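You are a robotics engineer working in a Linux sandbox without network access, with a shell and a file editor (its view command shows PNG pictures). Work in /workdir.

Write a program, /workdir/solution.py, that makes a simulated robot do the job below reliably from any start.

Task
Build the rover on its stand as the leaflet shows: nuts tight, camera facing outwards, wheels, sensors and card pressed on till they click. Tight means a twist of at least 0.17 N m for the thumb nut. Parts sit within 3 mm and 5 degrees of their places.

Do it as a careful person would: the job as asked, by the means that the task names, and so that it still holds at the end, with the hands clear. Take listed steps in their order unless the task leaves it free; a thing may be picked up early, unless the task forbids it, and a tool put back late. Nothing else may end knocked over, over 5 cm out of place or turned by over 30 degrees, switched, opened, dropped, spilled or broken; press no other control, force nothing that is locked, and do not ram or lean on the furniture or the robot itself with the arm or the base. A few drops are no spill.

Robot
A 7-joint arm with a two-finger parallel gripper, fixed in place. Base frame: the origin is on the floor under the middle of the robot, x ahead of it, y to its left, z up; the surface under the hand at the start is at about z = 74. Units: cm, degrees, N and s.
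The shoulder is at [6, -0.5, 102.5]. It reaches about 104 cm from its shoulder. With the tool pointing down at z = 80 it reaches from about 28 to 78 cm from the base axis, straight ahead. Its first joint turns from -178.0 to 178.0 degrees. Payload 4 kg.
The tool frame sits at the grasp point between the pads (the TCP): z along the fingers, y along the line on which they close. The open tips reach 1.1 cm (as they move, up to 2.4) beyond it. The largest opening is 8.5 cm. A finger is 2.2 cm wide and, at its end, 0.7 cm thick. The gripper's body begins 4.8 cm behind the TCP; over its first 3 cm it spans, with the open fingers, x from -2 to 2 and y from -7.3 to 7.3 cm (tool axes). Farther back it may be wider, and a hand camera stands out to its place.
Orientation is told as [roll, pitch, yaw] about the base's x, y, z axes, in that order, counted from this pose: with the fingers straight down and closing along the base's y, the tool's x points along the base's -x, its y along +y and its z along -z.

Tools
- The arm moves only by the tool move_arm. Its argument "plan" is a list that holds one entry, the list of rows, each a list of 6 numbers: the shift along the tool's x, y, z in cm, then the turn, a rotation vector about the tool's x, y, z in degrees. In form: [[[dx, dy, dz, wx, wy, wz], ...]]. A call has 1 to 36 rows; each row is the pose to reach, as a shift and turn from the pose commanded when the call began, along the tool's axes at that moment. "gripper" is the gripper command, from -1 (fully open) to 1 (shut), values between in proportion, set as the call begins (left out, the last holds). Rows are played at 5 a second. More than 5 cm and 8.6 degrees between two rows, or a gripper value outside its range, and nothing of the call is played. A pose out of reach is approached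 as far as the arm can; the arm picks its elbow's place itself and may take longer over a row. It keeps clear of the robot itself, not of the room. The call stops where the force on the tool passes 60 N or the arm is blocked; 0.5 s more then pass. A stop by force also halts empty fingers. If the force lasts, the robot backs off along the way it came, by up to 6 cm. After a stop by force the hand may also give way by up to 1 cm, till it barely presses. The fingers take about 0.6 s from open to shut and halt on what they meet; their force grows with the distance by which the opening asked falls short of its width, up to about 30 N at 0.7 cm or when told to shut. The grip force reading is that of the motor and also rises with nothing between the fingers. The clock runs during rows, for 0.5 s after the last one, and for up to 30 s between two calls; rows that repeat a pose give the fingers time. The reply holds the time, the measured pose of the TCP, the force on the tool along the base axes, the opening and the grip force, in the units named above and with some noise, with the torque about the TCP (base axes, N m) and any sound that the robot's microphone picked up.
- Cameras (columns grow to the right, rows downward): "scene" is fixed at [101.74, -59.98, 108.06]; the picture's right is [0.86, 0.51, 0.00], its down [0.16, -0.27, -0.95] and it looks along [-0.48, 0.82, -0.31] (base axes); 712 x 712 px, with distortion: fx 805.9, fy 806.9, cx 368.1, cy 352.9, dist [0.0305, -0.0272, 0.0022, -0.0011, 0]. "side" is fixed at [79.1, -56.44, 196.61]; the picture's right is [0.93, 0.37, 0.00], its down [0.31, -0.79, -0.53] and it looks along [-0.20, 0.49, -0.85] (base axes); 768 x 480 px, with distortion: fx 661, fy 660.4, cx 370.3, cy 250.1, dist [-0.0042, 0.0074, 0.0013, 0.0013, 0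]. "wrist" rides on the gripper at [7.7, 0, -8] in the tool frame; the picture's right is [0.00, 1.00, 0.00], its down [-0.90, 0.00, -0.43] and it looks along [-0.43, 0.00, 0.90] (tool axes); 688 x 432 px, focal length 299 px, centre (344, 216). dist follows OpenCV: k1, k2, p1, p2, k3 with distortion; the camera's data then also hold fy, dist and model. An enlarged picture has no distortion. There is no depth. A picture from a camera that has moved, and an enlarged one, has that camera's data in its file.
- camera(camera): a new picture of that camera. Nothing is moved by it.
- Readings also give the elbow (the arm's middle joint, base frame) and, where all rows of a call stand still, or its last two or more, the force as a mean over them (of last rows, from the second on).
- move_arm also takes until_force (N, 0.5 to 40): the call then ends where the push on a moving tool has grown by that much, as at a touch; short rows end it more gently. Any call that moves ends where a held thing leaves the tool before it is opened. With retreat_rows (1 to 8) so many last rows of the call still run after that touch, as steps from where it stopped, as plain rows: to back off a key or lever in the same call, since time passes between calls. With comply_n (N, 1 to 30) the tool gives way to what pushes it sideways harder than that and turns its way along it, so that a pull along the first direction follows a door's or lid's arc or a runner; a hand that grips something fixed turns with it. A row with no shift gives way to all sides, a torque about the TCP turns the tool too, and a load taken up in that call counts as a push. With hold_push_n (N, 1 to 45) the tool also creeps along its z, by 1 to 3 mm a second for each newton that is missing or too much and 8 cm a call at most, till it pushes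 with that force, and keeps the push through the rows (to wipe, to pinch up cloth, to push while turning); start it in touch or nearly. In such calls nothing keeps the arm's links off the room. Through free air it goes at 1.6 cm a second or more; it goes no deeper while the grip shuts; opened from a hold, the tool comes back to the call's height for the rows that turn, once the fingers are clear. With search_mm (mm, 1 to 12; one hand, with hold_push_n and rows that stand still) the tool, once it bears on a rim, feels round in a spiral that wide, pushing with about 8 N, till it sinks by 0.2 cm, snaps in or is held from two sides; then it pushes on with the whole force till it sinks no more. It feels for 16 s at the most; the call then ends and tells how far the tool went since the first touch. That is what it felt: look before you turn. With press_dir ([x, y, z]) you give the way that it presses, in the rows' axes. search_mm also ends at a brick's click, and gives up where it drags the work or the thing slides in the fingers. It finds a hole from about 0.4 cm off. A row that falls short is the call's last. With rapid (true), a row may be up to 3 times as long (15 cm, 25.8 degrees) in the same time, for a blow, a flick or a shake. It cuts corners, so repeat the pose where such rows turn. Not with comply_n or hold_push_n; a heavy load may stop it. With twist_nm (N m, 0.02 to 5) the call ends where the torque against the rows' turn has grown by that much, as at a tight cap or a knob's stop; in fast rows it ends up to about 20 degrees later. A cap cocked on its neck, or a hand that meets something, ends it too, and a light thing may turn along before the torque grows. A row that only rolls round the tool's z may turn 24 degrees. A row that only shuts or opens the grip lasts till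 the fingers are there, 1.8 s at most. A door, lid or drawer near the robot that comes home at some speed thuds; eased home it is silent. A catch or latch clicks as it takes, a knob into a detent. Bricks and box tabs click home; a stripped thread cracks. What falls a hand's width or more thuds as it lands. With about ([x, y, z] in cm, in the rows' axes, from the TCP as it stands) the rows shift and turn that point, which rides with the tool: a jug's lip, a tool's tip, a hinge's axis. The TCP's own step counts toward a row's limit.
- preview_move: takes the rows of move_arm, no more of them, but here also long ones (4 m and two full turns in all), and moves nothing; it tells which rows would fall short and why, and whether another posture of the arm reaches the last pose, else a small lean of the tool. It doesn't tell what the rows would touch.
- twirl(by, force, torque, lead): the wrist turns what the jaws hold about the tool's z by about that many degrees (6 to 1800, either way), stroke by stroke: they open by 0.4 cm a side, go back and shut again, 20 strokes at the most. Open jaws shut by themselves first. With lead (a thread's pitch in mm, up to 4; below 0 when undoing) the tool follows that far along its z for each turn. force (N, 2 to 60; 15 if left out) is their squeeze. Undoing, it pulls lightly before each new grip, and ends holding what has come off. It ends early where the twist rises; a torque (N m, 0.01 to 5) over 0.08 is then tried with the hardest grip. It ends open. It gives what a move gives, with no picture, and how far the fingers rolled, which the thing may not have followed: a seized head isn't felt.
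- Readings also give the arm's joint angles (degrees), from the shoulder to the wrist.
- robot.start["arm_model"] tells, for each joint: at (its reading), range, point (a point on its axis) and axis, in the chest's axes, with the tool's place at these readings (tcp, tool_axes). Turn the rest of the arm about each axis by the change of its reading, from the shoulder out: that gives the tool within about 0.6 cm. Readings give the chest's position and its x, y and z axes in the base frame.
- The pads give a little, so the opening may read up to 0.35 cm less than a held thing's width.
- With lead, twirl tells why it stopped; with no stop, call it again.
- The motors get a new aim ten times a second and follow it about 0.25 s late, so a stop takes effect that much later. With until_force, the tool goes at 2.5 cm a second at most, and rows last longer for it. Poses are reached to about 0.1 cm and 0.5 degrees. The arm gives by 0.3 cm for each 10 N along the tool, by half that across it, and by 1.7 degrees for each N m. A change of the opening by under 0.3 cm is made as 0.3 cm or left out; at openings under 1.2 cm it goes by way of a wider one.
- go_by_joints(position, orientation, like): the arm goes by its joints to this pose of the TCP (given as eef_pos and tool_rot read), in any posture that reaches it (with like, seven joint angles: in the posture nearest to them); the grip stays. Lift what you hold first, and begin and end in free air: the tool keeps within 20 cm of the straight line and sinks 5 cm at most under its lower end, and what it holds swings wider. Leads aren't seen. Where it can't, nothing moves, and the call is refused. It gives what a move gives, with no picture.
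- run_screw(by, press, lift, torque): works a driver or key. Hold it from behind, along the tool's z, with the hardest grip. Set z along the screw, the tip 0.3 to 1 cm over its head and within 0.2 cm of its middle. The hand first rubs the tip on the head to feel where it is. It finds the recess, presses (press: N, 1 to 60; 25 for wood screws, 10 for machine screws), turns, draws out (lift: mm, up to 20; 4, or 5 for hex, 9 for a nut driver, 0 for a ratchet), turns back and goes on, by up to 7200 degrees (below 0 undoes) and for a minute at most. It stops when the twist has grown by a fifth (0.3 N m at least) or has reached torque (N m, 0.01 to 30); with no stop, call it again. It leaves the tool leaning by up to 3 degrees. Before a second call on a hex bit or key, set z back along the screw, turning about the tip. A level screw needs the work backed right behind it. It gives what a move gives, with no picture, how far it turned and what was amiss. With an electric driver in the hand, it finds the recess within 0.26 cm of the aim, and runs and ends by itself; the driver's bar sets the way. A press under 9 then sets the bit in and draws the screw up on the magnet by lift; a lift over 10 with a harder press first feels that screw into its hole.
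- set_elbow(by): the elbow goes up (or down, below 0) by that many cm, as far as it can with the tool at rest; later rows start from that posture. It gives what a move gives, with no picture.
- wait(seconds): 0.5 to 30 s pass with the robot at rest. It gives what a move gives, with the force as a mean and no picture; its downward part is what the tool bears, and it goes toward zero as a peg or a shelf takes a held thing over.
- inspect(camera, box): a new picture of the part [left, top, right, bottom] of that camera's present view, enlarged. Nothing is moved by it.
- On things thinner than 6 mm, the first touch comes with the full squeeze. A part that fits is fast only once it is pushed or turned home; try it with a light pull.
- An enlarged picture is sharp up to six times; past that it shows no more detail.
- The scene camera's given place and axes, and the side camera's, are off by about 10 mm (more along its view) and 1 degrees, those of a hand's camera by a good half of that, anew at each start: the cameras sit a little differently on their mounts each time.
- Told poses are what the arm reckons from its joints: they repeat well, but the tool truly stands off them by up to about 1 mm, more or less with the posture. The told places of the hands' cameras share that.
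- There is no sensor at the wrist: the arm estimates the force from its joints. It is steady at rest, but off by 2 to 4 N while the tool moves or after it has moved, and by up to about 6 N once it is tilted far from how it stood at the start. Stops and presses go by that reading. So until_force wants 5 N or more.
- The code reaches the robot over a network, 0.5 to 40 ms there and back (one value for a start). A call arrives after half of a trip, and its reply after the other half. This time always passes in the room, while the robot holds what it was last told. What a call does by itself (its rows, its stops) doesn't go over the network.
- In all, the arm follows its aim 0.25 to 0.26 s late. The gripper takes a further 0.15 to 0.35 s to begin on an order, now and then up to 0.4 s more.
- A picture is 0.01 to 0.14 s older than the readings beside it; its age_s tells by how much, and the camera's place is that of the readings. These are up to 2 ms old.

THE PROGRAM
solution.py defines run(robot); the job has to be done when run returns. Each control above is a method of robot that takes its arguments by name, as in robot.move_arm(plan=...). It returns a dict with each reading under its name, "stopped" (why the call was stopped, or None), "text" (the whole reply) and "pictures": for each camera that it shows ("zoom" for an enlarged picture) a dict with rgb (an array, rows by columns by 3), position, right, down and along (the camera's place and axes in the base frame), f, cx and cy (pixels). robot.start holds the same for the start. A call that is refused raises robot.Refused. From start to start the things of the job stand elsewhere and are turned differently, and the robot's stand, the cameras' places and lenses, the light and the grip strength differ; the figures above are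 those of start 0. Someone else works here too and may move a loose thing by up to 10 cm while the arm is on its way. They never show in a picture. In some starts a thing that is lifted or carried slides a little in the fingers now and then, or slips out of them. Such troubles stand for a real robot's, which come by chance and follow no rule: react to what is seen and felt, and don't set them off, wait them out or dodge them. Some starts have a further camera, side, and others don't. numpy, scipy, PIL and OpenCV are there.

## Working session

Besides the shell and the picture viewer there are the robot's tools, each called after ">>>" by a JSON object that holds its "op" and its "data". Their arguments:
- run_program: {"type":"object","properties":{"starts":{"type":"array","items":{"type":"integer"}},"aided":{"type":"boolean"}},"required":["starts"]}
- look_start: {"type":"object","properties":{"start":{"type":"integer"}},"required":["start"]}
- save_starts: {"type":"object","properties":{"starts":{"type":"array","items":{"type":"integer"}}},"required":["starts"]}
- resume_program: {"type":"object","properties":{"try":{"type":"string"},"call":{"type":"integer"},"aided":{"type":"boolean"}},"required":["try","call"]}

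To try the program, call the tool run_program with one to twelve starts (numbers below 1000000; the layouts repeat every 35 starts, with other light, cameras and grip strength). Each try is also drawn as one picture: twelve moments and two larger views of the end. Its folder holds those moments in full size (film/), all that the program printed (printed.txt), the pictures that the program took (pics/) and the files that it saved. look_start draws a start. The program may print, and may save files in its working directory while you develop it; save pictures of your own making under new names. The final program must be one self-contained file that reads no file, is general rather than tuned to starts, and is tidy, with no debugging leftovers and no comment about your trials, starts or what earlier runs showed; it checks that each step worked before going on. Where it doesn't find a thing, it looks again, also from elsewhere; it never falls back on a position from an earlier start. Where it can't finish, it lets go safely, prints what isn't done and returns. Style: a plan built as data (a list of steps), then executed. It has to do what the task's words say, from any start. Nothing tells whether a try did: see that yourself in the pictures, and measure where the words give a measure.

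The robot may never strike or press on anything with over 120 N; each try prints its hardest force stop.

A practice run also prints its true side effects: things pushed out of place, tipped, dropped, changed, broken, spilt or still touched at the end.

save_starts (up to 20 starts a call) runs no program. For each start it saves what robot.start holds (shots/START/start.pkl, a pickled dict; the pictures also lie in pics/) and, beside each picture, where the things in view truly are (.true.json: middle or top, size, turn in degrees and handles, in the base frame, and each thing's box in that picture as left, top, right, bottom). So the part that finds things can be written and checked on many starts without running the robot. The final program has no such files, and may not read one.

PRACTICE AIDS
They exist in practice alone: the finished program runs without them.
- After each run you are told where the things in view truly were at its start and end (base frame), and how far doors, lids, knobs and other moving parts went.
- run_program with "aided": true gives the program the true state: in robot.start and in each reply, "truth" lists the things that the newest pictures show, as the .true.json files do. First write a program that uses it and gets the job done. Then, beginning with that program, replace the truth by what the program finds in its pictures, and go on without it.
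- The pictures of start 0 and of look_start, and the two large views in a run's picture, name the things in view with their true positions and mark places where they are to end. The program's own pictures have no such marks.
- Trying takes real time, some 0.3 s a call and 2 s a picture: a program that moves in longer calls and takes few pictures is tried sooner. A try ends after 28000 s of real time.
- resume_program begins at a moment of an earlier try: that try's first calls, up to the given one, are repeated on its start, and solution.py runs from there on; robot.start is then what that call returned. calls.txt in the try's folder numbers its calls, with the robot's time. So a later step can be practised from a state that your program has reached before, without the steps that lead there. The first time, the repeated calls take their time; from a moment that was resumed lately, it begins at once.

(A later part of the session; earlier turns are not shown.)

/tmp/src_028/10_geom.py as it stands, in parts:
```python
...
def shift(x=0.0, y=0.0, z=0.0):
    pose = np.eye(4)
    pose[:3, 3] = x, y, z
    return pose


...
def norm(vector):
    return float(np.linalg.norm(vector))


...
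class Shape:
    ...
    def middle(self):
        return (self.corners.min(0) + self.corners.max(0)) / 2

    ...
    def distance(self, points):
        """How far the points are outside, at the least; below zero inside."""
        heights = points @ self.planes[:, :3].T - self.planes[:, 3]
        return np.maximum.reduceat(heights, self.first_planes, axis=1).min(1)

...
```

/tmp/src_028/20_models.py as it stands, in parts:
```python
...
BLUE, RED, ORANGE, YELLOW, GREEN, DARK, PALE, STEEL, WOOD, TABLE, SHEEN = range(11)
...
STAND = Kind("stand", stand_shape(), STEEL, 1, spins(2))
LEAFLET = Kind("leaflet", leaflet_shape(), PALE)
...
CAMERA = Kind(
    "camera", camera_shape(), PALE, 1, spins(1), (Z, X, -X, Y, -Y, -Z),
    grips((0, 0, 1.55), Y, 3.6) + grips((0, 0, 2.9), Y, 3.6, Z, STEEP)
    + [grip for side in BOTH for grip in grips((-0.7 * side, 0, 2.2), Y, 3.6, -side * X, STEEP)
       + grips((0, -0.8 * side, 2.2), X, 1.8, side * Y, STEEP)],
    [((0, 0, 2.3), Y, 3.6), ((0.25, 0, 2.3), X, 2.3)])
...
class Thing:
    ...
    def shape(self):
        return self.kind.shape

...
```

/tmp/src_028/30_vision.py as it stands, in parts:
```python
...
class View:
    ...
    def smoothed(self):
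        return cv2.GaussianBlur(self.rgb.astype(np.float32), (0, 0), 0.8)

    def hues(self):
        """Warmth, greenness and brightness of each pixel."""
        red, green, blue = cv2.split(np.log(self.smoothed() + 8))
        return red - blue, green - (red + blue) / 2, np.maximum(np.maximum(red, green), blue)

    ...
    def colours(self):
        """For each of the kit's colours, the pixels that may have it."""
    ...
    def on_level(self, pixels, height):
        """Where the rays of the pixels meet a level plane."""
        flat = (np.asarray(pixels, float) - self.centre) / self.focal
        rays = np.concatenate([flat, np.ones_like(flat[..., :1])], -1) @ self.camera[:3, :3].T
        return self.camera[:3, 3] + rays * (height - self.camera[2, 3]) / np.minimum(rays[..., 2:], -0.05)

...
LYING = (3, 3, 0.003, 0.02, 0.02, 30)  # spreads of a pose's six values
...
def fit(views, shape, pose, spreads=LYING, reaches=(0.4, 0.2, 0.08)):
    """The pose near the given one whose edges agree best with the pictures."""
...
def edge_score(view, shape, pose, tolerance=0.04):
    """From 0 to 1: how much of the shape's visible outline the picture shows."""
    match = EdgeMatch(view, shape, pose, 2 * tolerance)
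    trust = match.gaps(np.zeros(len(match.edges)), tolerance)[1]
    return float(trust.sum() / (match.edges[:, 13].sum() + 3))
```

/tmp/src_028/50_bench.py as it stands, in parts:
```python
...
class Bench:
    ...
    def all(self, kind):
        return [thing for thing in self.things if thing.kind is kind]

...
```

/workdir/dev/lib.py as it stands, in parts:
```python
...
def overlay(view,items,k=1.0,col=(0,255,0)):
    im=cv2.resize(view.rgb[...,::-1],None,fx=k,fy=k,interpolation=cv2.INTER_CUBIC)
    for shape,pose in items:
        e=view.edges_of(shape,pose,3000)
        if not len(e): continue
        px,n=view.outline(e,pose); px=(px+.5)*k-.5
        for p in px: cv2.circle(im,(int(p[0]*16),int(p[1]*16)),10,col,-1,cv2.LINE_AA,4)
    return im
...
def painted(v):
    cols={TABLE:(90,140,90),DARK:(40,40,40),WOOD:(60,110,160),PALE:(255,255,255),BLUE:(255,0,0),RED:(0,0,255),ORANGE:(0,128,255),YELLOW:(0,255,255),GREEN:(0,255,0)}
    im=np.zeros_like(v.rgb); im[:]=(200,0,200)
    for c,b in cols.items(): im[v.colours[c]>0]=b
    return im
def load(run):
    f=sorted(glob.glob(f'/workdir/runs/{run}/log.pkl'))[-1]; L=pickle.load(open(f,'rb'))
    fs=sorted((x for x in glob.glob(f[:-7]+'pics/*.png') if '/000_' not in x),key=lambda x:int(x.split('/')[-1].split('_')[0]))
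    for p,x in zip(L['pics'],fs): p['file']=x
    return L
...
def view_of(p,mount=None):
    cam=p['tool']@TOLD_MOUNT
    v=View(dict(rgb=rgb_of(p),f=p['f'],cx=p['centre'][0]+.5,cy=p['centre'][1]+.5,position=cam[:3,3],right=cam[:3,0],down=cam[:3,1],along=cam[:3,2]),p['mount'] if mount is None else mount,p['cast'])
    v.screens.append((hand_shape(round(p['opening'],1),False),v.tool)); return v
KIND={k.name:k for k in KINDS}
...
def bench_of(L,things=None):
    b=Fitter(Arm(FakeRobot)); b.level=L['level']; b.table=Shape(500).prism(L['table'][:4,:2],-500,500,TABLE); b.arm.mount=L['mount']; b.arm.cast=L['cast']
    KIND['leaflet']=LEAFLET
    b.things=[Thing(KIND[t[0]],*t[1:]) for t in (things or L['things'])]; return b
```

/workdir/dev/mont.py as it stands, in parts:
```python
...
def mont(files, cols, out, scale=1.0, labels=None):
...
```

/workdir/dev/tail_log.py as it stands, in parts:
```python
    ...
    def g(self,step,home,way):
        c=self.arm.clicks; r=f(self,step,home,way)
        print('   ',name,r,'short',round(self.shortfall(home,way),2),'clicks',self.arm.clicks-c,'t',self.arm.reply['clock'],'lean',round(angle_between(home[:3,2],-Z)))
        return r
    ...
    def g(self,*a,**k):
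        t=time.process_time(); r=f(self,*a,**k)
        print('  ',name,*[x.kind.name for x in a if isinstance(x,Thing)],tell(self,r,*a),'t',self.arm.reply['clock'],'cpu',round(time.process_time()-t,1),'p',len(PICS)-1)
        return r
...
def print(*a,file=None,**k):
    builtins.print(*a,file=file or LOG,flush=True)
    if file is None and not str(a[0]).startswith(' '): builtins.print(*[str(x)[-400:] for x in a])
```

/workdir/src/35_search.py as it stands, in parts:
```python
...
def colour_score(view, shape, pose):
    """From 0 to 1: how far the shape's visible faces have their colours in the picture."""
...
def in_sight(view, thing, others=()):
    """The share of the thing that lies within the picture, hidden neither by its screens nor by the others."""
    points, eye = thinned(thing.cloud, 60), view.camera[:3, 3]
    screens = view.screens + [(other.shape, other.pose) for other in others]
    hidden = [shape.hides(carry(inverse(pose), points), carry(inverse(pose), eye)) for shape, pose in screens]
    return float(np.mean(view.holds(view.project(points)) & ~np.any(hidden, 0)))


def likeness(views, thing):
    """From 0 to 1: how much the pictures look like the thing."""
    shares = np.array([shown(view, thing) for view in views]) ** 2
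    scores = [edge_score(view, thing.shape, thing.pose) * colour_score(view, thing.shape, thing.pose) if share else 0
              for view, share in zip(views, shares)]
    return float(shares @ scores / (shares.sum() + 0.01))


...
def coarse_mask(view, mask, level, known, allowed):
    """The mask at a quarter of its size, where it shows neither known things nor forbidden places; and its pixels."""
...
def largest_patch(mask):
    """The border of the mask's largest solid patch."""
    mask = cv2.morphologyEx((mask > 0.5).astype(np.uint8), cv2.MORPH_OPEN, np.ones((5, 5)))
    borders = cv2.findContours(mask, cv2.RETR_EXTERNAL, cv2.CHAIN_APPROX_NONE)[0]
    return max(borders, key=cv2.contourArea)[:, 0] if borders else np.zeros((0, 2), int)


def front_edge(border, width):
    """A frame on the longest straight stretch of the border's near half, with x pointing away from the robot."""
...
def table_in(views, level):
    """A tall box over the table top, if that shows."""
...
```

```bash
cd /workdir && cat src/70_steps.py; cat dev/lib.py; cat dev/tail_log.py; cat dev/tail_a.py
```

```text
# ---------------------------------------------------------------- fitting the parts

NUT_STROKE = 90  # a wider one would take the fingers against the camera's socket
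NUT_TORQUES = 0.33, 0.25  # N m: over the 0.17 asked for, as the reading is rough; the second if the pads slip
NUT_PITCH = 1  # mm
PUSHES = 12, 20, 28, 38  # N
GIVE = 0.075  # cm by which the arm may yield for each newton
ASIDES = np.vstack([(0, 0), circle(0.1)[[0, 12, 4, 16, 8, 20]], circle(0.21)[::3]])


@dataclass
class Step:
    title: str
    action: str  # the method of Fitter that takes the part home
    kind: Kind
    base: Kind  # the part in whose frame the seats are told
    seats: list  # poses that are all right
    stroke: float  # how far before its seat the part enters
    way: tuple = (0, 0, -1)  # the direction in which it goes home, in the base's frame
    steepest: float = STEEPEST

    def has_entered(self, thing, seat, way):
        offset = thing.middle - carry(seat, thing.shape.middle)
        return (-0.3 < -offset @ way < self.stroke and norm(offset - way * (way @ offset)) < 0.35
                and apart(nearest(self.kind.alike(thing.pose), seat), seat)[1] < 12)


class Fitter(Handler):
    """Carries out the steps of the plan."""

    def seats(self, step):
        return [self.all(step.base)[0].pose @ seat for seat in step.seats]

    def in_the_way(self, thing):
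        """Whether the loose part lies where the rover would hinder the hand from taking it."""
        rover = self.rover
        distance = rover.distance(thing.cloud * (1, 1, 0) + (self.level + 4) * Z).min()
        if thing.fitted or thing.kind is CHASSIS or not thing.kind.grips or distance > 10:
            return False
        now, then = (self.strains(thing.kind, thing.kind.alike(thing.pose), cloud).min()
                     for cloud in (rover.cloud[:0], rover.cloud))
        return distance < 1 or then > now + 1.5

    def make_room(self):
        tried = []
        for _ in range(20):
            things = [thing for thing in self.things if tried.count(thing) < 2 and self.in_the_way(thing)]
            if not things:
                return
            tried.append(min(things, key=self.least_strain))
            self.set_aside(tried[-1])

    def loose(self, kind):
        return [thing for thing in self.all(kind) if not thing.fitted]

    def fetch(self, step):
        """Takes up a loose part for the step, the nearest to the stand first, in a grip that suits its seat."""
        stand = self.all(STAND)[0]
        for _ in range(8):
            if not self.loose(step.kind):
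                raise Trouble(f"no {step.kind.name} was found")
            thing = min(self.loose(step.kind),
                        key=lambda thing: stand.distance(thing.middle[None] * (1, 1, 0) + self.level * Z)[0])
            if self.take(thing, self.strains(step.kind, self.seats(step), self.cloud(thing), step.steepest).min(0)):
                return
        raise Trouble(f"the {step.kind.name} could not be taken up")

    def regrasp(self, step, way):
        """Takes hold of a part that has been left on its way into the seat, if there is one; gives that seat."""
        for thing, seat in itertools.product(self.loose(step.kind), self.seats(step)):
            if step.has_entered(thing, seat, way) and self.examine(thing) and step.has_entered(thing, seat, way):
                likes = step.kind.alike(thing.pose)
                strains = self.strains(step.kind, likes, self.cloud(thing), step.steepest)
                like, grip = np.unravel_index(strains.argmin(), strains.shape)
                if np.isfinite(strains.min()):
                    thing.pose = likes[like]
                    self.grasp(thing, step.kind.grips[grip], [])
                    return nearest(step.kind.alike(seat), thing.pose)
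        return None

    def line_up(self, step, way):
        """Brings the held part to just before a seat; gives that seat as it is seen from there."""
        base, cloud = self.all(step.base)[0], self.cloud()
        strains = [self.strain(seat @ inverse(self.in_hand), self.grip, cloud) for seat in self.seats(step)]
        if np.isinf(min(strains)):
            raise Trouble(f"the {step.kind.name} sits badly in the fingers")
        seat, grasp = step.seats[int(np.argmin(strains))], self.in_hand
        self.approach(base.pose @ seat @ inverse(self.in_hand), -way * (step.stroke + 1.4))
        if not self.check_grasp():
            raise Trouble(f"the {step.kind.name} can't be made out in the fingers")
        if np.greater(apart(inverse(grasp), inverse(self.in_hand)), (0.3, 3)).any():
            return self.line_up(step, way)
        seen, score = refitted([self.look(base.cloud, 0.5, [base])], base, SEATED, None)
        if score < 0.2 or apart(seen, base.pose)[0] > 0.35:
            seen = base.pose
        before = shift(*-way * (step.stroke + 0.25)) @ seen @ seat @ inverse(self.in_hand)
        self.move(before, 0.3, until_force=10)
        self.arm.trim(before, 0.06, way)
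        return seen @ seat

    def shortfall(self, home, way):
        return (home[:3, 3] - self.arm.pose[:3, 3]) @ way

    def enter(self, home, way, depth):
        """Moves the part on till it touches. While that is over depth before home, it tries a little to each side."""
        arm, centred = self.arm, home @ self.in_hand
        for index, aside in enumerate(ASIDES):
            aside = carry(turn(swing(Z, way)), (*aside, 0))
            goal = nudged(centred, np.r_[aside, way * (0, 0.8, -0.8)[index % 3]]) @ inverse(self.in_hand)
            if index:
                short = self.shortfall(home, way)
                arm.follow([shift(*-way * 0.4) @ arm.aim]
                           + [shift(*-way * (short + back)) @ goal for back in (0.55, 0.55, 0.4, 0.25)])
            arm.push(shift(*way * 0.1) @ goal, 0.15, 6)
            self.check_hold()
            if self.shortfall(home, way) < depth:
                return True
        return False

    def lay(self, step, home, way):
        return self.enter(home, way, 0.25)

    def press(self, step, home, way):
        """Pushes harder and harder till the part clicks."""
        arm, clicks = self.arm, self.arm.clicks
        if not self.enter(home, way, step.stroke - 0.3):
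            return False
        for force in PUSHES:
            if arm.clicks == clicks:
                depth = self.shortfall(home, way) + 0.1 + GIVE * force
                arm.push(shift(*way * depth) @ arm.aim, max(0.12, depth / 19), force)
                self.check_hold()
        return arm.clicks > clicks or self.shortfall(home, way) < 0.15

    def screw(self, step, home, way):
        """Starts the nut on its thread, spins it down in quick strokes and tightens it."""
        arm, seat, half = self.arm, home @ self.in_hand, NUT_STROKE // 2
        if not self.enter(home, way, step.stroke - 0.05):
            return False
        height = self.shortfall(home, way)
        yaw = step_between(seat, nearest(self.seats(step), seat))[5]
        angles = [*np.linspace(0, yaw + half, int(abs(yaw + half) / 7) + 2), *(yaw + np.arange(half, -half, -7))]
        arm.follow([shift(z=height - 0.08) @ seat @ turn(Z * angle) @ inverse(self.in_hand) for angle in angles],
                   twist_nm=0.4)
        self.let_go()
        start = nearest([seat @ turn(Z * (yaw + half)) @ grip.tool for grip in NUT.grips if grip.tool[2, 2] < -0.999],
                        turn(Z * (yaw + half)) @ home)
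        self.move(start, 1)
        rolls = np.linspace(-NUT_STROKE, NUT_STROKE, 9).clip(0)
        strokes = int(np.clip(height, 0, 0.53) * 3600 / (NUT_PITCH * NUT_STROKE))
        for sense, opening in [(1, self.width - 0.8), (-1, self.width + 0.8)] * strokes:
            if not arm.follow([arm.aim @ turn(Z * sense * roll) for roll in rolls], opening, twist_nm=0.4):
                break
        arm.grip(self.width + 0.9)
        for torque in NUT_TORQUES:
            for _ in range(14):
                self.move(start, 1)
                if arm.call("twirl", by=NUT_STROKE, force=20, torque=torque, lead=NUT_PITCH)["stopped"]:
                    break
            if "rose to the torque" in str(arm.reply["stopped"]):
                return True
        raise Trouble("the nut does not get tight")

    def verify(self, thing, seat):
        """Looks whether the part sits in its seat; in doubt, from other sides too."""
        thing.pose, views = seat, []
        self.move(shift(z=0.6 * thing.shape.radius) @ self.arm.aim, 2, settle=1)
        for twist in (None, 60, -60):
            if twist is not None:
                self.travel(self.viewpoint(thing.middle, 6 + thing.shape.radius, twist, 15))
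            views.append(self.look(thing.cloud, 1, [thing]))
            pose, score = refitted(views, thing)
            distance, angle = apart(*(at @ shift(*thing.shape.middle) for at in (pose, seat)))
            thing.fitted = score > 0.2 and distance < 0.3 and angle < 5
            if thing.fitted:
                break
        thing.pose = pose
        return thing.fitted

    def do(self, step):
        way = self.all(step.base)[0].pose[:3, :3] @ step.way
        seat = self.regrasp(step, way)
        if seat is None:
            self.fetch(step)
            seat = self.line_up(step, way)
        thing, clicks = self.held, self.arm.clicks
        for tries_left in (2, 1, 0):
            home = seat @ inverse(self.in_hand)
            if getattr(self, step.action)(step, home, way):
                break
            self.move(shift(*-way * (step.stroke + 1.4 - self.shortfall(home, way))) @ self.arm.aim, 0.4)
            if not tries_left:
                raise Trouble(f"the {step.kind.name} does not go home")
            seat = self.line_up(step, way)
        if self.held:
            self.let_go()
        self.lift_off(thing)
        if not self.verify(thing, seat):
            if step.action != "press" or self.arm.clicks == clicks:
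                raise Trouble(f"the {step.kind.name} does not sit in its place")
            print(f"{step.title}: it has clicked, but can't be made out there")
            thing.pose, thing.fitted = seat, True

    def recover(self):
        """Empties the hand and looks for what has gone missing."""
        spot = self.arm.pose[:3, 3] * (1, 1, 0) + self.level * Z
        self.empty_hand()
        if any(thing.fitted for thing in self.things):
            self.seek(spot)

    def persist(self, title, work, *arguments):
        """Tries the work a few times, and more often if it is only that a part slips; tells whether it was done."""
        failures = 0
        while failures < 8:
            try:
                if failures or self.held:
                    self.recover()
                work(*arguments)
                return True
            except Trouble as trouble:
                print(f"{title}: {trouble}")
                failures += 0.4 if self.held and not self.is_holding() else 1
        return False

    def withdraw(self):
        """Takes the empty hand up and away, and looks whether the rover still sits on its stand."""
        self.travel(self.viewpoint(self.all(STAND)[0].middle + 8 * Z, 16))
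        self.arm.grip(FULL_OPENING)
        view = self.look()
        for thing in self.things:
            if thing.fitted and self.is_gone(thing, view):
                print(f"The {thing.kind.name} may have left its place.")


CORNERS = list(itertools.product(BOTH, BOTH))
PLAN = [
    Step("chassis on the stand's pins", "lay", CHASSIS, STAND, CHASSIS.alike(shift(z=2.98)), 0.65),
    Step("battery in its bay", "lay", BATTERY, CHASSIS, BATTERY.alike(shift(z=0.4) @ turn(Z * 90)), 1.2),
    *(Step("motor in its pocket", "lay", MOTOR, CHASSIS,
           [shift(end * POST_X, side * 4.04, 0.4) @ turn(Z * side * 90)], 1.3) for end, side in CORNERS),
    *(Step("clamp over its post", "lay", CLAMP, CHASSIS,
           CLAMP.alike(shift(end * POST_X, 0, 2.2) @ turn(Z * 90)), 3.8) for end in BOTH),
    *(Step("spacer over its post", "lay", SPACER, CHASSIS,
           SPACER.alike(shift(end * POST_X, 0, 3.4)), 3.0) for end in BOTH),
    Step("deck over the posts", "lay", DECK, CHASSIS, [shift(z=5.2) @ spin for spin in spins(2)], 1.2),
    *(Step("thumb nut tight on its post", "screw", NUT, DECK,
           [shift(end * POST_X, 0, 0.4) @ spin for spin in spins(2)], 0.8, steepest=5) for end in BOTH),
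    Step("camera in its socket, facing outwards", "press", CAMERA, DECK, [shift(CAMERA_X, 0, 0.45)], 1.15),
    Step("card in its slot", "press", CARD, DECK,
         CARD.alike(shift(0, SLOT_Y, 2.5) @ turn(Z * 90) @ turn(Y * 90) @ shift(z=-0.54)), 0.9),
    Step("lidar in its socket", "press", LIDAR, DECK, LIDAR.alike(shift(z=0.44)), 1.15),
    *(Step("wheel on its shaft", "press", WHEEL, CHASSIS,
           WHEEL.alike(shift(end * POST_X, side * 5.5, 1.5) @ turn(X * side * -90)), 1.1, (0, -side, 0))
      for end, side in CORNERS),
]


def run(robot):
    fitter, to_do = Fitter(Arm(robot)), list(PLAN)
    if fitter.persist("finding the parts", fitter.survey):
        fitter.persist("making room round the stand", fitter.make_room)
        while to_do and fitter.persist(to_do[0].title, fitter.do, to_do[0]):
            to_do.pop(0)
        fitter.persist("taking the hand away", fitter.withdraw)
    print("Not done: " + "; ".join(step.title for step in to_do) if to_do else "The rover is built.")
import glob,sys,pickle,json,time
sys.path.insert(0,'/workdir/dev')
for _f in sorted(glob.glob('/workdir/src/*.py')):
    exec(compile(open(_f).read(),_f,'exec'),globals())
from mont import mont
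np.set_printoptions(precision=3,suppress=True,linewidth=160)
def overlay(view,items,k=1.0,col=(0,255,0)):
    im=cv2.resize(view.rgb[...,::-1],None,fx=k,fy=k,interpolation=cv2.INTER_CUBIC)
    for shape,pose in items:
        e=view.edges_of(shape,pose,3000)
        if not len(e): continue
        px,n=view.outline(e,pose); px=(px+.5)*k-.5
        for p in px: cv2.circle(im,(int(p[0]*16),int(p[1]*16)),10,col,-1,cv2.LINE_AA,4)
    return im
def ortho(view,pose,z,xr,yr,k=50):
    xs=np.arange(xr[0],xr[1],1/k); ys=np.arange(yr[1],yr[0],-1/k)
    P=np.stack([*np.meshgrid(xs,ys),np.full((len(ys),len(xs)),z)],-1)
    px=view.project(carry(pose,P)).astype(np.float32)
    im=cv2.remap(view.rgb[...,::-1].copy(),px[...,0],px[...,1],cv2.INTER_CUBIC); o=im.copy()
    for x in range(int(np.ceil(xr[0])),int(xr[1])+1):
        u=int(round((x-xr[0])*k)); cv2.line(o,(u,0),(u,len(ys)),(0,255,0),1); cv2.putText(o,str(x),(u+2,len(ys)-3),0,.4,(0,0,255)); cv2.putText(im,str(x),(u+2,len(ys)-3),0,.4,(0,0,255))
    for y in range(int(np.ceil(yr[0])),int(yr[1])+1):
        u=int(round((yr[1]-y)*k)); cv2.line(o,(0,u),(len(xs),u),(0,255,0),1); cv2.putText(o,str(y),(2,u-2),0,.4,(0,0,255)); cv2.putText(im,str(y),(2,u-2),0,.4,(0,0,255))
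    return cv2.addWeighted(im,.75,o,.25,0)
def truth_poses(n,when=None):
    """name -> list of poses from the truth of layout n"""
    t=json.load(open(f'/workdir/shots/{n%35}/pics/000_wrist.true.json'))['things']; out={}
    for th in t:
        nm={'rover chassis':'chassis','gear motor':'motor','battery pack':'battery','motor clamp':'clamp','deck spacer':'spacer','rover deck':'deck','rover wheel':'wheel','thumb nut':'nut'}[th['name']]
        out.setdefault(nm,[]).append(shift(*th['centre'][:2],74)@turn(Z*th['yaw']))
    return out
def painted(v):
    cols={TABLE:(90,140,90),DARK:(40,40,40),WOOD:(60,110,160),PALE:(255,255,255),BLUE:(255,0,0),RED:(0,0,255),ORANGE:(0,128,255),YELLOW:(0,255,255),GREEN:(0,255,0)}
    im=np.zeros_like(v.rgb); im[:]=(200,0,200)
    for c,b in cols.items(): im[v.colours[c]>0]=b
    return im
def load(run):
    f=sorted(glob.glob(f'/workdir/runs/{run}/log.pkl'))[-1]; L=pickle.load(open(f,'rb'))
    fs=sorted((x for x in glob.glob(f[:-7]+'pics/*.png') if '/000_' not in x),key=lambda x:int(x.split('/')[-1].split('_')[0]))
    for p,x in zip(L['pics'],fs): p['file']=x
    return L
def rgb_of(p):
    return cv2.imdecode(p['png'],1) if 'png' in p else cv2.imread(p['file'])[...,::-1].copy()
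def view_of(p,mount=None):
    cam=p['tool']@TOLD_MOUNT
    v=View(dict(rgb=rgb_of(p),f=p['f'],cx=p['centre'][0]+.5,cy=p['centre'][1]+.5,position=cam[:3,3],right=cam[:3,0],down=cam[:3,1],along=cam[:3,2]),p['mount'] if mount is None else mount,p['cast'])
    v.screens.append((hand_shape(round(p['opening'],1),False),v.tool)); return v
KIND={k.name:k for k in KINDS}
class FakeRobot:
    start=pickle.load(open('/workdir/shots/0/start.pkl','rb'))
def bench_of(L,things=None):
    b=Fitter(Arm(FakeRobot)); b.level=L['level']; b.table=Shape(500).prism(L['table'][:4,:2],-500,500,TABLE); b.arm.mount=L['mount']; b.arm.cast=L['cast']
    KIND['leaflet']=LEAFLET
    b.things=[Thing(KIND[t[0]],*t[1:]) for t in (things or L['things'])]; return b

# ======== development only
import pickle, time, traceback
PICS=[]
def _overlay(view,items,col=(0,255,0)):
    im=view.rgb[...,::-1].copy()
    for shape,pose in items:
        e=view.edges_of(shape,pose,1500)
        if not len(e): continue
        for p in view.outline(e,pose)[0]: cv2.circle(im,(int(p[0]*16),int(p[1]*16)),8,col,-1,cv2.LINE_AA,4)
    return im
_look=Arm.look
def _look2(self,*a,**k):
    v=_look(self,*a,**k); v.index=len(PICS)
    PICS.append(dict(f=v.focal,centre=v.centre,tool=v.tool,mount=v.mount,cast=v.cast,opening=self.opening,clock=self.reply['clock']))
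    return v
Arm.look=_look2
np.set_printoptions(precision=3,suppress=True,linewidth=200,legacy='1.25')
FITS=[]
_refitted=refitted
def refitted(views,thing,usual=LYING,unusual=FREE):
    pose,score=_refitted(views,thing,usual,unusual)
    who=[f.name for f in traceback.extract_stack()[:-1] if f.name not in('measure','is_gone')][-1]
    FITS.append(dict(who=who,pics=[v.index for v in views],kind=thing.kind.name,before=thing.pose.copy(),after=pose,score=score,things=[(t.kind.name,t.pose.copy()) for t in BENCH.things if t is not thing]))
    if (who!='review' or score<0.25) and not (len(FITS)>1 and FITS[-2]['pics']==FITS[-1]['pics'] and FITS[-2]['kind']==thing.kind.name and who!='review' and score<max(f['score'] for f in FITS[:-1] if f['pics']==FITS[-1]['pics'])+.04):
        print(f'  [{len(FITS)-1}] {who} {thing.kind.name} p{views[-1].index} {score:.2f}',step_between(thing.pose@shift(*thing.shape.middle),pose@shift(*thing.shape.middle)).round(2))
        cv2.imwrite(f'fit{len(FITS)-1:03d}.jpg',_overlay(views[-1],[(thing.shape,pose)]))
    return pose,score
CALLS=open('moves.txt','w')
_call=Arm.call
def _call2(self,control,aim=None,**a):
    r=_call(self,control,aim,**a)
    who=[f.name for f in traceback.extract_stack()[:-1] if f.name not in('follow','line','move','<genexpr>')][-1]
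    r={k:v for k,v in r.items() if not k.startswith("stopped ")}
    print(r['clock'],who,control,{k:(len(v[0]) if k=='plan' else np.round(v,2).tolist()) for k,v in a.items()},'err',step_between(self.aim if aim is None else aim,self.pose).round(2),'F',r['contact_force'],'w',r['grip_width'],r['finger_force'],'j',np.round(r['joint angles']).astype(int).tolist(),
          {k:v for k,v in r.items() if v and k not in ('text','clock','eef_pos','tool_rot','contact_force','ft_torque','grip_width','finger_force','joint angles','elbow','chest position','chest axes','pictures','mean force',"joints allow a turn about the tool's z of",'truth')},file=CALLS,flush=True)
    return r
Arm.call=_call2
def dump(b):
    pickle.dump(dict(pics=PICS,fits=FITS,things=[(t.kind.name,t.pose,t.fitted) for t in b.things],level=b.level,table=b.table and b.table.corners,mount=b.arm.mount,cast=b.arm.cast,bias=b.arm.bias),open('log.pkl','wb'))
STATES={}
def save_state(b,name):
    a=b.arm
    STATES[name]=dict(clock=a.reply['clock'],arm={k:copy.deepcopy(v) for k,v in vars(a).items() if k not in('robot','reply','whole_picture')},pic={k:a.whole_picture[k] for k in('f','cx','cy')},size=a.whole_picture['rgb'].shape,
        things=[(t.kind.name,t.pose.copy(),t.fitted) for t in b.things],held=b.things.index(b.held) if b.held else None,table=b.table.corners[:4,:2],
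        bench={k:copy.deepcopy(v) for k,v in vars(b).items() if k not in('arm','things','held','table','grip','phantoms','vanished')},grip=b.grip and vars(b.grip))
    pickle.dump(STATES,open('states.pkl','wb'))
def load_state(robot,S):
    a=Arm.__new__(Arm); vars(a).update(S['arm']); a.robot,a.reply=robot,robot.start; a.whole_picture=dict(S['pic'],rgb=np.zeros(S['size'],np.uint8))
    b=Fitter(a); vars(b).update(S['bench']); K={k.name:k for k in KINDS+[LEAFLET]}
    b.things=[Thing(K[n],p,f) for n,p,f in S['things']]; b.held=None if S['held'] is None else b.things[S['held']]; b.grip=S['grip'] and Grip(**S['grip']); b.table=Shape(500).prism(S['table'],-500,500,TABLE)
    return b
def extra(r):
    return [l[:100] for l in r['text'].split('\n') if not l.startswith(('clock','eef','tool_','contact_','ft_','grip_','finger_','joint','elbow','chest','mean'))]
def _wrap(name):
    f=getattr(Fitter,name)
    def g(self,step,home,way):
        c=self.arm.clicks; r=f(self,step,home,way)
        print('   ',name,r,'short',round(self.shortfall(home,way),2),'clicks',self.arm.clicks-c,'t',self.arm.reply['clock'],'lean',round(angle_between(home[:3,2],-Z)))
        return r
    setattr(Fitter,name,g)
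for _n in ('lay','press','screw'): _wrap(_n)
def _trace(name,tell=lambda self,r,*a:''):
    f=getattr(Fitter,name)
    def g(self,*a,**k):
        t=time.process_time(); r=f(self,*a,**k)
        print('  ',name,*[x.kind.name for x in a if isinstance(x,Thing)],tell(self,r,*a),'t',self.arm.reply['clock'],'cpu',round(time.process_time()-t,1),'p',len(PICS)-1)
        return r
    setattr(Fitter,name,g)
for _n in ('seek','add_tumbled'): _trace(_n,lambda s,r,*a:[k.name for k in s.missing()])
for _n in ('study','put_down','set_aside','straighten'): _trace(_n)
_trace('makeshift',lambda s,r,*a:r is not None)
_push=Arm.push
def _push2(self,goal,pace,force):
    _push(self,goal,pace,force); print('     push',force,step_between(goal,self.pose)[:3].round(2),self.reply.get('heard') or '')
Arm.push=_push2
import builtins
LOG=open('log.txt','w')
def print(*a,file=None,**k):
    builtins.print(*a,file=file or LOG,flush=True)
    if file is None and not str(a[0]).startswith(' '): builtins.print(*[str(x)[-400:] for x in a])
import resource
_persist=Fitter.persist
def _persist2(self,title,work,*a):
    i=next((i for i,s in enumerate(ALL_STEPS) if a and s is a[0]),None)
    print(' ==',i,title,self.arm.reply['clock'])
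    r=_persist(self,title,work,*a)
    if work.__name__=='survey':
        print(' ',step_between(TOLD_MOUNT,self.arm.mount),round(self.level,3),' '.join(f'{t.kind.name[:3]}{getattr(t,"score",0):.2f}' for t in self.things))
    if r and self.table: save_state(self,{'survey':-1,'make_room':0,'withdraw':99}[work.__name__] if i is None else i+1)
    dump(self)
    return r
Fitter.persist=_persist2
_recover=Fitter.recover
def _recover2(self):
    if self.table: save_state(self,f't{int(self.arm.reply["clock"])}'); print('   recover',self.arm.reply['clock']); dump(self)
    _recover(self)
Fitter.recover=_recover2
ALL_STEPS=PLAN
def run(robot):
    global BENCH
    t=time.time()
    b=BENCH=load_state(robot,STATE) if 'STATE' in globals() else Fitter(Arm(robot))
    try:
        ok=FROM>=-1 or b.persist('survey',b.survey)
        if ok and FROM<0: b.persist('room',b.make_room)
        if ok and b.missing() and not b.held and FROM>=0: b.recover()
        done=ok and all(b.persist(step.title,b.do,step) for step in PLAN[max(0,FROM):TO])
        if ok: b.persist('withdraw',b.withdraw)
        print('ALL DONE' if done else 'FAILED','real',round(time.time()-t),'cpu',round(time.process_time()),'MB',resource.getrusage(0).ru_maxrss//1024)
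    except Exception: print(traceback.format_exc())
    dump(b)
```

```bash
cd /workdir && ls runs | tail -15; ls runs/028_start123 | grep -v fit | head; ls runs/028_start123/film; cat dev/mont.py; cat dev/fm.py; nproc; free -g
```

```text
026_start120
026_start121
027_start0
028_start123
028_start124
028_start125
028_start126
028_start127
028_start128
028_start130
028_start131
028_start132
028_start133
028_start135
028_start136
calls.txt
film
film.png
log.pkl
log.txt
moves.txt
pics
printed.txt
solution.py
states.pkl
00_0s.png
01_44s.png
02_106s.png
03_150s.png
04_214s.png
05_301s.png
06_418s.png
07_582s.png
08_812s.png
09_955s.png
10_1117s.png
11_1291s.png
import sys, cv2, numpy as np
def mont(files, cols, out, scale=1.0, labels=None):
    ims=[cv2.imread(f) if isinstance(f,str) else f for f in files]
    ims=[cv2.resize(i,None,fx=scale,fy=scale,interpolation=cv2.INTER_AREA if scale<1 else cv2.INTER_CUBIC) for i in ims]
    h=max(i.shape[0] for i in ims); w=max(i.shape[1] for i in ims)
    rows=(len(ims)+cols-1)//cols
    M=np.zeros((rows*h,cols*w,3),np.uint8)
    for k,i in enumerate(ims):
        r,c=divmod(k,cols); M[r*h:r*h+i.shape[0],c*w:c*w+i.shape[1]]=i
        lab=labels[k] if labels else (files[k][-28:] if isinstance(files[k],str) else str(k))
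        cv2.putText(M,str(lab),(c*w+3,r*h+14),0,0.45,(0,255,255),1)
    cv2.imwrite(out,M)
if __name__=='__main__':
    mont(sys.argv[4:],int(sys.argv[1]),sys.argv[2],float(sys.argv[3]))
import sys,glob; sys.path.insert(0,'/workdir/dev')
from mont import mont
d=sorted(glob.glob(f'/workdir/runs/{sys.argv[1]}'))[-1]; ids=sys.argv[2:]
cols=2 if len(ids)<=4 else 3 if len(ids)<=9 else 4
mont([f'{d}/fit{int(i):03d}.jpg' for i in ids],cols,'/tmp/a.png',{2:1,3:.8,4:.62}[cols],labels=ids)
2
               total        used        free      shared  buff/cache   available
Mem:               3           0           2           0           0           3
Swap:              0           0           0
```

```bash
cd /workdir && python dev/fm.py 028_start132 268 311 350 368; cp /tmp/a.png /tmp/a132.png; head -5 runs/028_start123/log.txt
```

```text
 == None survey 0.0
  [ 0.202  0.622 -1.162 -0.136 -0.418  0.642] 74.009 sta0.67 cha0.56 dec0.71 cla0.70 cla0.65 bat0.55 whe0.59 whe0.57 whe0.56 whe0.55 woo0.68 car0.59 mot0.40 mot0.40 mot0.38 mot0.37 lid0.46 thu0.65 thu0.63 cam0.66 spa0.72 spa0.69
 == None room 57.4
  [6] examine thumb nut p17 0.74 [-0.01  0.   -0.   -0.   -0.   -0.  ]
  [8] grasp thumb nut p18 0.75 [-0.  0. -0.  0.  0. -0.]
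```

View /tmp/a132.png

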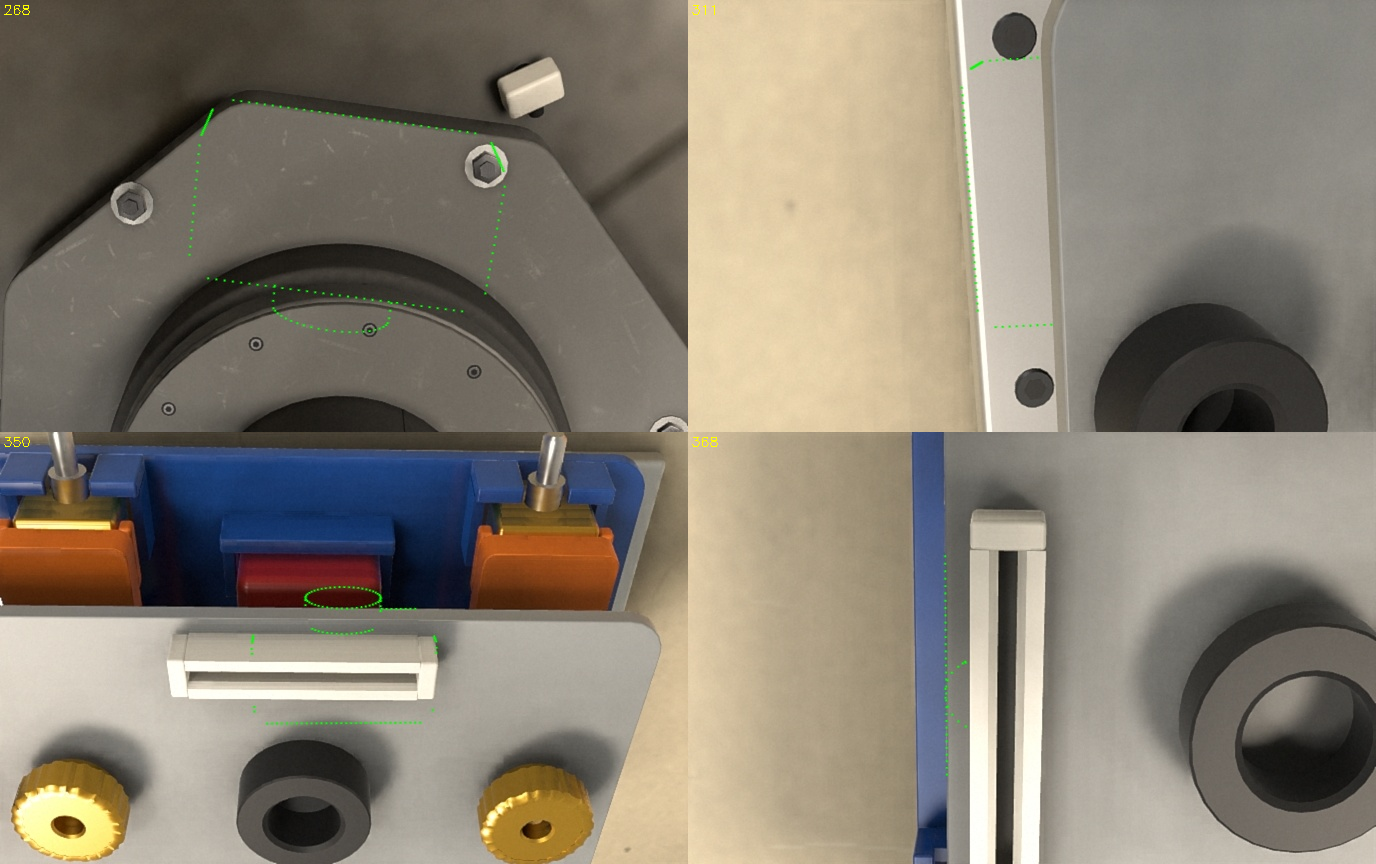

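```bash
cd /workdir/dev && cat > l1.py <<'E'
from lib import *
L=load('028_start123'); P=[p for p in L['pics'][1:6] if p['tool'][2,3]>116 and 'file' in p]
vs=[view_of(p,L['mount']) for p in P]; b=bench_of(L); b.table=table_in(vs,b.level); b.things=b.all(STAND)
v=vs[-1]
mask,pixels=coarse_mask(v,~v.colours[TABLE],b.level,[],b.on_table)
c,r=largest_patch(mask).T
foot=front_edge(v.on_level(pixels[r,c],b.level),0.7)
gs=[Thing(LEAFLET, fit([v], LEAFLET.shape, foot @ shift(y=y), LYING, (2, 1, 0.5))) for y in (-6,-3,0,3,6)]
print([round(likeness([v],g),2) for g in gs],[round(edge_score(v,g.shape,g.pose),2) for g in gs],[round(colour_score(v,g.shape,g.pose),2) for g in gs])
m=cv2.cvtColor(cv2.resize(np.uint8(mask*255),None,fx=4,fy=4),cv2.COLOR_GRAY2BGR)
mont([overlay(v,[(LEAFLET.shape,foot)]),m,overlay(v,[(g.shape,g.pose) for g in gs]),painted(v)],2,'/tmp/a.png')
E
python l1.py
```

```text
[0.03, 0.02, 0.01, 0.02, 0.03] [0.04, 0.03, 0.02, 0.02, 0.05] [0.76, 0.8, 0.75, 0.71, 0.74]
```

View /tmp/a.png

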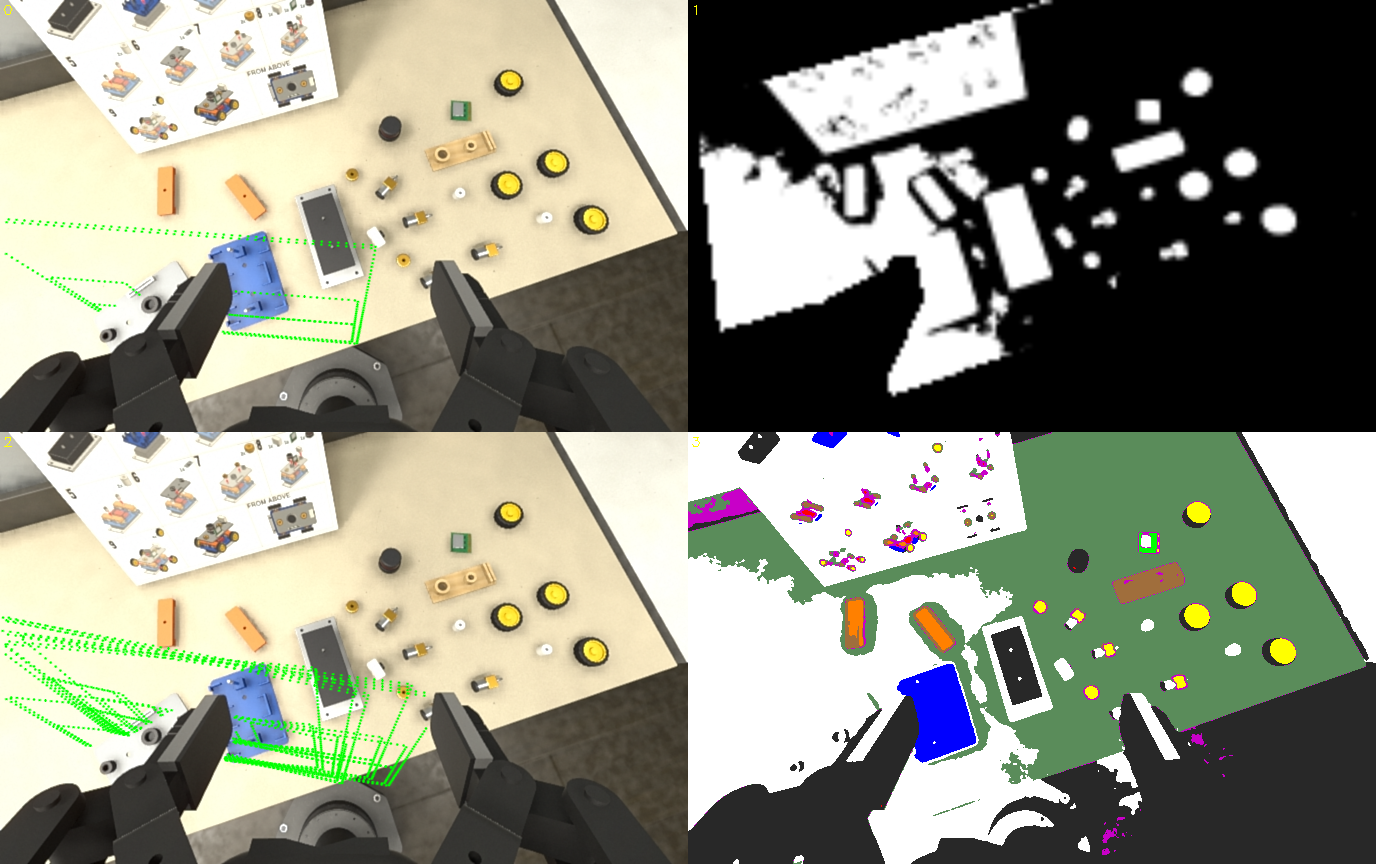

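```bash
cd /workdir/dev && cat > l2.py <<'E'
from lib import *
for run in ('028_start123','028_start132','028_start125'):
    L=load(run); P=[p for p in L['pics'][1:6] if p['tool'][2,3]>116 and 'file' in p]
    vs=[view_of(p,L['mount']) for p in P]; b=bench_of(L); b.table=table_in(vs,b.level); v=vs[-1]
    px=np.indices(v.rgb.shape[1::-1]).T.reshape(-1,2); pts=v.on_level(px,b.level)
    ok=(b.table.distance(pts*(1,1,0))<-2)&(np.linalg.norm(pts[:,:2]-b.arm.shoulder[:2],axis=1)<62)
    w,g,br=(h.ravel() for h in v.hues()); s=v.smoothed().reshape(-1,3)
    print(run,np.round(v.cast,3))
    for lo in range(180,256,6):
        m=ok&(s[:,0]>=lo)&(s[:,0]<lo+6)
        if m.sum()>300: print('  ',lo,m.sum(),np.median(s[m],0).round(),np.percentile(w[m],(10,50,90)).round(3),np.percentile(g[m],(10,50,90)).round(3))
L=load('028_start132')
for i,f in enumerate(L['fits']):
    if f['kind']=='camera' and f['who']=='examine' and len(f['pics'])>1 and f['score']>0.24:
        vs=[view_of(L['pics'][k]) for k in f['pics']]; KIND['leaflet']=LEAFLET
        for v in vs: v.screens+=[(KIND[n].shape,p) for n,p in f['things']]
        t=Thing(CAMERA,f['after']); print(i,round(f['score'],2),[round(in_sight(v,t),2) for v in vs],[round(likeness([v],t),2) for v in vs],t.middle.round(1))
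E
python l2.py
```

```text
028_start123 [0.245 0.057]
   180 435 [183. 171. 141.] [0.044 0.252 0.778] [0.012 0.057 0.178]
   186 445 [189. 177. 147.] [0.04  0.247 0.371] [0.013 0.054 0.06 ]
   192 455 [195. 183. 152.] [0.036 0.239 0.437] [0.011 0.052 0.086]
   198 541 [201. 188. 157.] [0.041 0.239 0.462] [0.013 0.052 0.087]
   204 686 [207. 194. 162.] [0.041 0.237 0.317] [0.013 0.052 0.06 ]
   210 875 [213. 200. 167.] [0.043 0.236 0.262] [0.014 0.052 0.056]
   216 1011 [219. 205. 171.] [0.045 0.237 0.252] [0.014 0.052 0.056]
   222 1351 [225. 211. 176.] [0.043 0.237 0.251] [0.014 0.052 0.056]
   228 1629 [231. 217. 181.] [0.044 0.237 0.248] [0.015 0.052 0.055]
   234 2181 [237. 223. 186.] [0.048 0.237 0.248] [0.017 0.054 0.056]
   240 5200 [244. 229. 191.] [0.12  0.237 0.245] [0.033 0.056 0.058]
   246 6522 [249. 234. 196.] [0.042 0.23  0.238] [0.017 0.057 0.059]
   252 21560 [255. 254. 219.] [0.066 0.148 0.215] [0.033 0.066 0.077]
028_start132 [0.294 0.053]
   180 1342 [183. 177. 169.] [0.06 0.07 0.31] [0.011 0.016 0.051]
   186 987 [189. 172. 141.] [0.066 0.283 0.343] [0.013 0.045 0.054]
   192 1124 [195. 176. 144.] [0.231 0.293 0.381] [0.03  0.048 0.055]
   198 1344 [201. 182. 148.] [0.237 0.295 0.336] [0.035 0.049 0.055]
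   204 1640 [207. 187. 152.] [0.25  0.294 0.336] [0.037 0.049 0.054]
   210 2250 [213. 193. 157.] [0.27  0.293 0.31 ] [0.044 0.049 0.054]
   216 3546 [219. 199. 161.] [0.279 0.294 0.308] [0.045 0.05  0.054]
   222 6794 [225. 204. 166.] [0.282 0.293 0.304] [0.047 0.051 0.055]
   228 11055 [231. 210. 171.] [0.274 0.288 0.3  ] [0.049 0.053 0.056]
   234 9963 [237. 216. 177.] [0.273 0.28  0.294] [0.049 0.054 0.057]
   240 5350 [242. 222. 182.] [0.27  0.276 0.284] [0.05  0.054 0.057]
   246 1475 [248. 227. 186.] [0.092 0.273 1.266] [-0.455  0.053  0.306]
   252 444 [254. 222.  90.] [0.295 0.979 1.341] [0.132 0.177 0.455]
028_start125 [0.194 0.033]
   180 2200 [183. 171. 150.] [0.014 0.191 0.226] [-0.004  0.03   0.036]
   186 2868 [189. 177. 155.] [-0.005  0.19   0.209] [-0.005  0.03   0.034]
   192 3847 [195. 183. 160.] [-0.02   0.189  0.204] [-0.005  0.03   0.035]
   198 6359 [201. 189. 166.] [-0.022  0.188  0.202] [-0.006  0.029  0.034]
   204 9456 [207. 194. 170.] [0.1   0.193 0.202] [0.004 0.031 0.034]
   210 8741 [212. 198. 173.] [0.184 0.192 0.202] [0.027 0.032 0.034]
   216 4102 [219. 205. 180.] [0.177 0.189 0.208] [0.021 0.03  0.033]
   222 7733 [225. 211. 185.] [0.181 0.188 0.199] [0.026 0.03  0.033]
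   228 4017 [231. 217. 191.] [0.168 0.181 0.737] [-0.32   0.03   0.032]
   234 3436 [236. 223. 198.] [0.165 0.17  0.175] [0.026 0.029 0.032]
   240 480 [243. 237. 234.] [0.009 0.029 1.121] [-0.007  0.002  0.375]
315 0.49 [0.27, 0.3, 0.4, 0.28] [0.41, 0.54, 0.43, 0.55] [36.9 28.7 73.9]
318 0.48 [0.02, 0.12, 0.12, 0.03] [0.0, 0.48, 0.16, 0.0] [37.4 28.2 74.4]
332 0.28 [0.1, 0.0, 0.1, 0.5] [0.52, 0.0, 0.55, 0.02] [41.9 36.7 81.2]
348 0.3 [0.1, 0.0, 0.1, 0.52] [0.62, 0.0, 0.49, 0.07] [40.9 35.7 81.2]
350 0.35 [0.32, 0.22, 0.32, 0.3] [0.3, 0.39, 0.3, 0.24] [41.2 36.1 81.8]
360 0.33 [0.1, 0.0, 0.1, 0.52] [0.63, 0.0, 0.62, 0.06] [40.9 35.7 81.2]
362 0.35 [0.32, 0.22, 0.32, 0.3] [0.31, 0.39, 0.3, 0.26] [41.2 36.1 81.8]
372 0.27 [0.1, 0.0, 0.1, 0.48] [0.62, 0.0, 0.42, 0.03] [40.9 35.7 81.3]
```

```bash
cd /workdir && grep -v "^  \[" runs/028_start132/log.txt | sed -n '/camera in its socket/,$p' | cut -c1-150 | head -70
```

```text
 == 13 camera in its socket, facing outwards 1475.5
   study  t 1501.3 cpu 0.1 p 188
   add_tumbled ['wheel'] t 1501.3 cpu 2.6 p 188
   study  t 1519.9 cpu 0.3 p 192
   add_tumbled ['wheel'] t 1519.9 cpu 8.6 p 192
   add_tumbled ['wheel'] t 1546.3 cpu 17.9 p 199
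   add_tumbled ['wheel'] t 1580.8 cpu 14.4 p 206
   seek ['wheel'] t 1580.8 cpu 45.2 p 206
   study  t 1631.9 cpu 0.2 p 212
   add_tumbled ['wheel', 'camera'] t 1631.9 cpu 42.3 p 212
   study  t 1677.4 cpu 0.3 p 216
   add_tumbled ['wheel', 'camera'] t 1677.4 cpu 51.5 p 216
   add_tumbled ['wheel'] t 1725.2 cpu 18.5 p 223
   add_tumbled ['wheel'] t 1770.9 cpu 13.8 p 230
   seek ['wheel'] t 1770.9 cpu 166.9 p 230
   study  t 1799.9 cpu 0.2 p 235
   study  t 1856.4 cpu 0.2 p 239
   add_tumbled ['wheel'] t 1856.4 cpu 2.1 p 239
   study  t 1874.4 cpu 0.3 p 243
   add_tumbled ['wheel'] t 1874.4 cpu 10.2 p 243
   add_tumbled ['wheel'] t 1902.3 cpu 18.1 p 250
   add_tumbled ['wheel'] t 1935.8 cpu 11.4 p 257
   seek ['wheel'] t 1935.8 cpu 55.5 p 257
   study  t 1982.8 cpu 0.2 p 263
   add_tumbled ['wheel'] t 1982.8 cpu 1.9 p 263
   study  t 2001.7 cpu 0.3 p 267
   add_tumbled ['wheel'] t 2001.7 cpu 7.6 p 267
   add_tumbled ['wheel'] t 2027.6 cpu 16.3 p 274
   add_tumbled ['wheel'] t 2060.4 cpu 11.9 p 281
   seek ['wheel'] t 2060.4 cpu 48.3 p 281
   study  t 2087.7 cpu 0.2 p 286
   study  t 2142.2 cpu 0.2 p 290
   add_tumbled ['wheel'] t 2142.2 cpu 2.1 p 290
   study  t 2160.1 cpu 0.3 p 294
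   add_tumbled ['wheel'] t 2160.1 cpu 9.5 p 294
   add_tumbled [] t 2187.4 cpu 16.9 p 301
   seek [] t 2187.4 cpu 39.7 p 301
   seek [] t 2209.1 cpu 0.0 p 303
   seek [] t 2220.0 cpu 0.0 p 305
   seek [] t 2231.8 cpu 0.0 p 307
camera in its socket, facing outwards: the camera could not be taken up
   recover 2231.8
   seek [] t 2231.8 cpu 0.0 p 307
   seek [] t 2243.3 cpu 0.0 p 309
   seek [] t 2263.3 cpu 7.8 p 312
   study  t 2284.0 cpu 0.2 p 317
   seek [] t 2318.5 cpu 8.5 p 318
   study  t 2339.8 cpu 0.2 p 323
   seek [] t 2374.2 cpu 8.0 p 324
   seek [] t 2384.7 cpu 0.0 p 326
   seek [] t 2403.7 cpu 8.4 p 329
   study  t 2424.9 cpu 0.1 p 334
   study  t 2470.2 cpu 0.1 p 338
   add_tumbled [] t 2470.2 cpu 25.8 p 338
   seek [] t 2470.2 cpu 43.4 p 338
   study  t 2519.7 cpu 0.1 p 344
   add_tumbled ['wheel'] t 2519.7 cpu 4.3 p 344
   study  t 2543.0 cpu 0.2 p 348
   add_tumbled ['wheel'] t 2543.0 cpu 5.8 p 348
   add_tumbled ['wheel'] t 2567.5 cpu 11.4 p 355
   add_tumbled ['wheel'] t 2594.2 cpu 9.4 p 362
   seek ['wheel'] t 2594.2 cpu 32.3 p 362
camera in its socket, facing outwards: the camera could not be taken up
   recover 2594.2
   study  t 2616.7 cpu 0.1 p 366
   add_tumbled ['wheel'] t 2616.7 cpu 3.4 p 366
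   study  t 2634.9 cpu 0.2 p 370
   add_tumbled ['wheel'] t 2634.9 cpu 7.4 p 370
   add_tumbled ['wheel'] t 2659.4 cpu 13.2 p 377
   add_tumbled ['wheel'] t 2687.8 cpu 9.7 p 384
```

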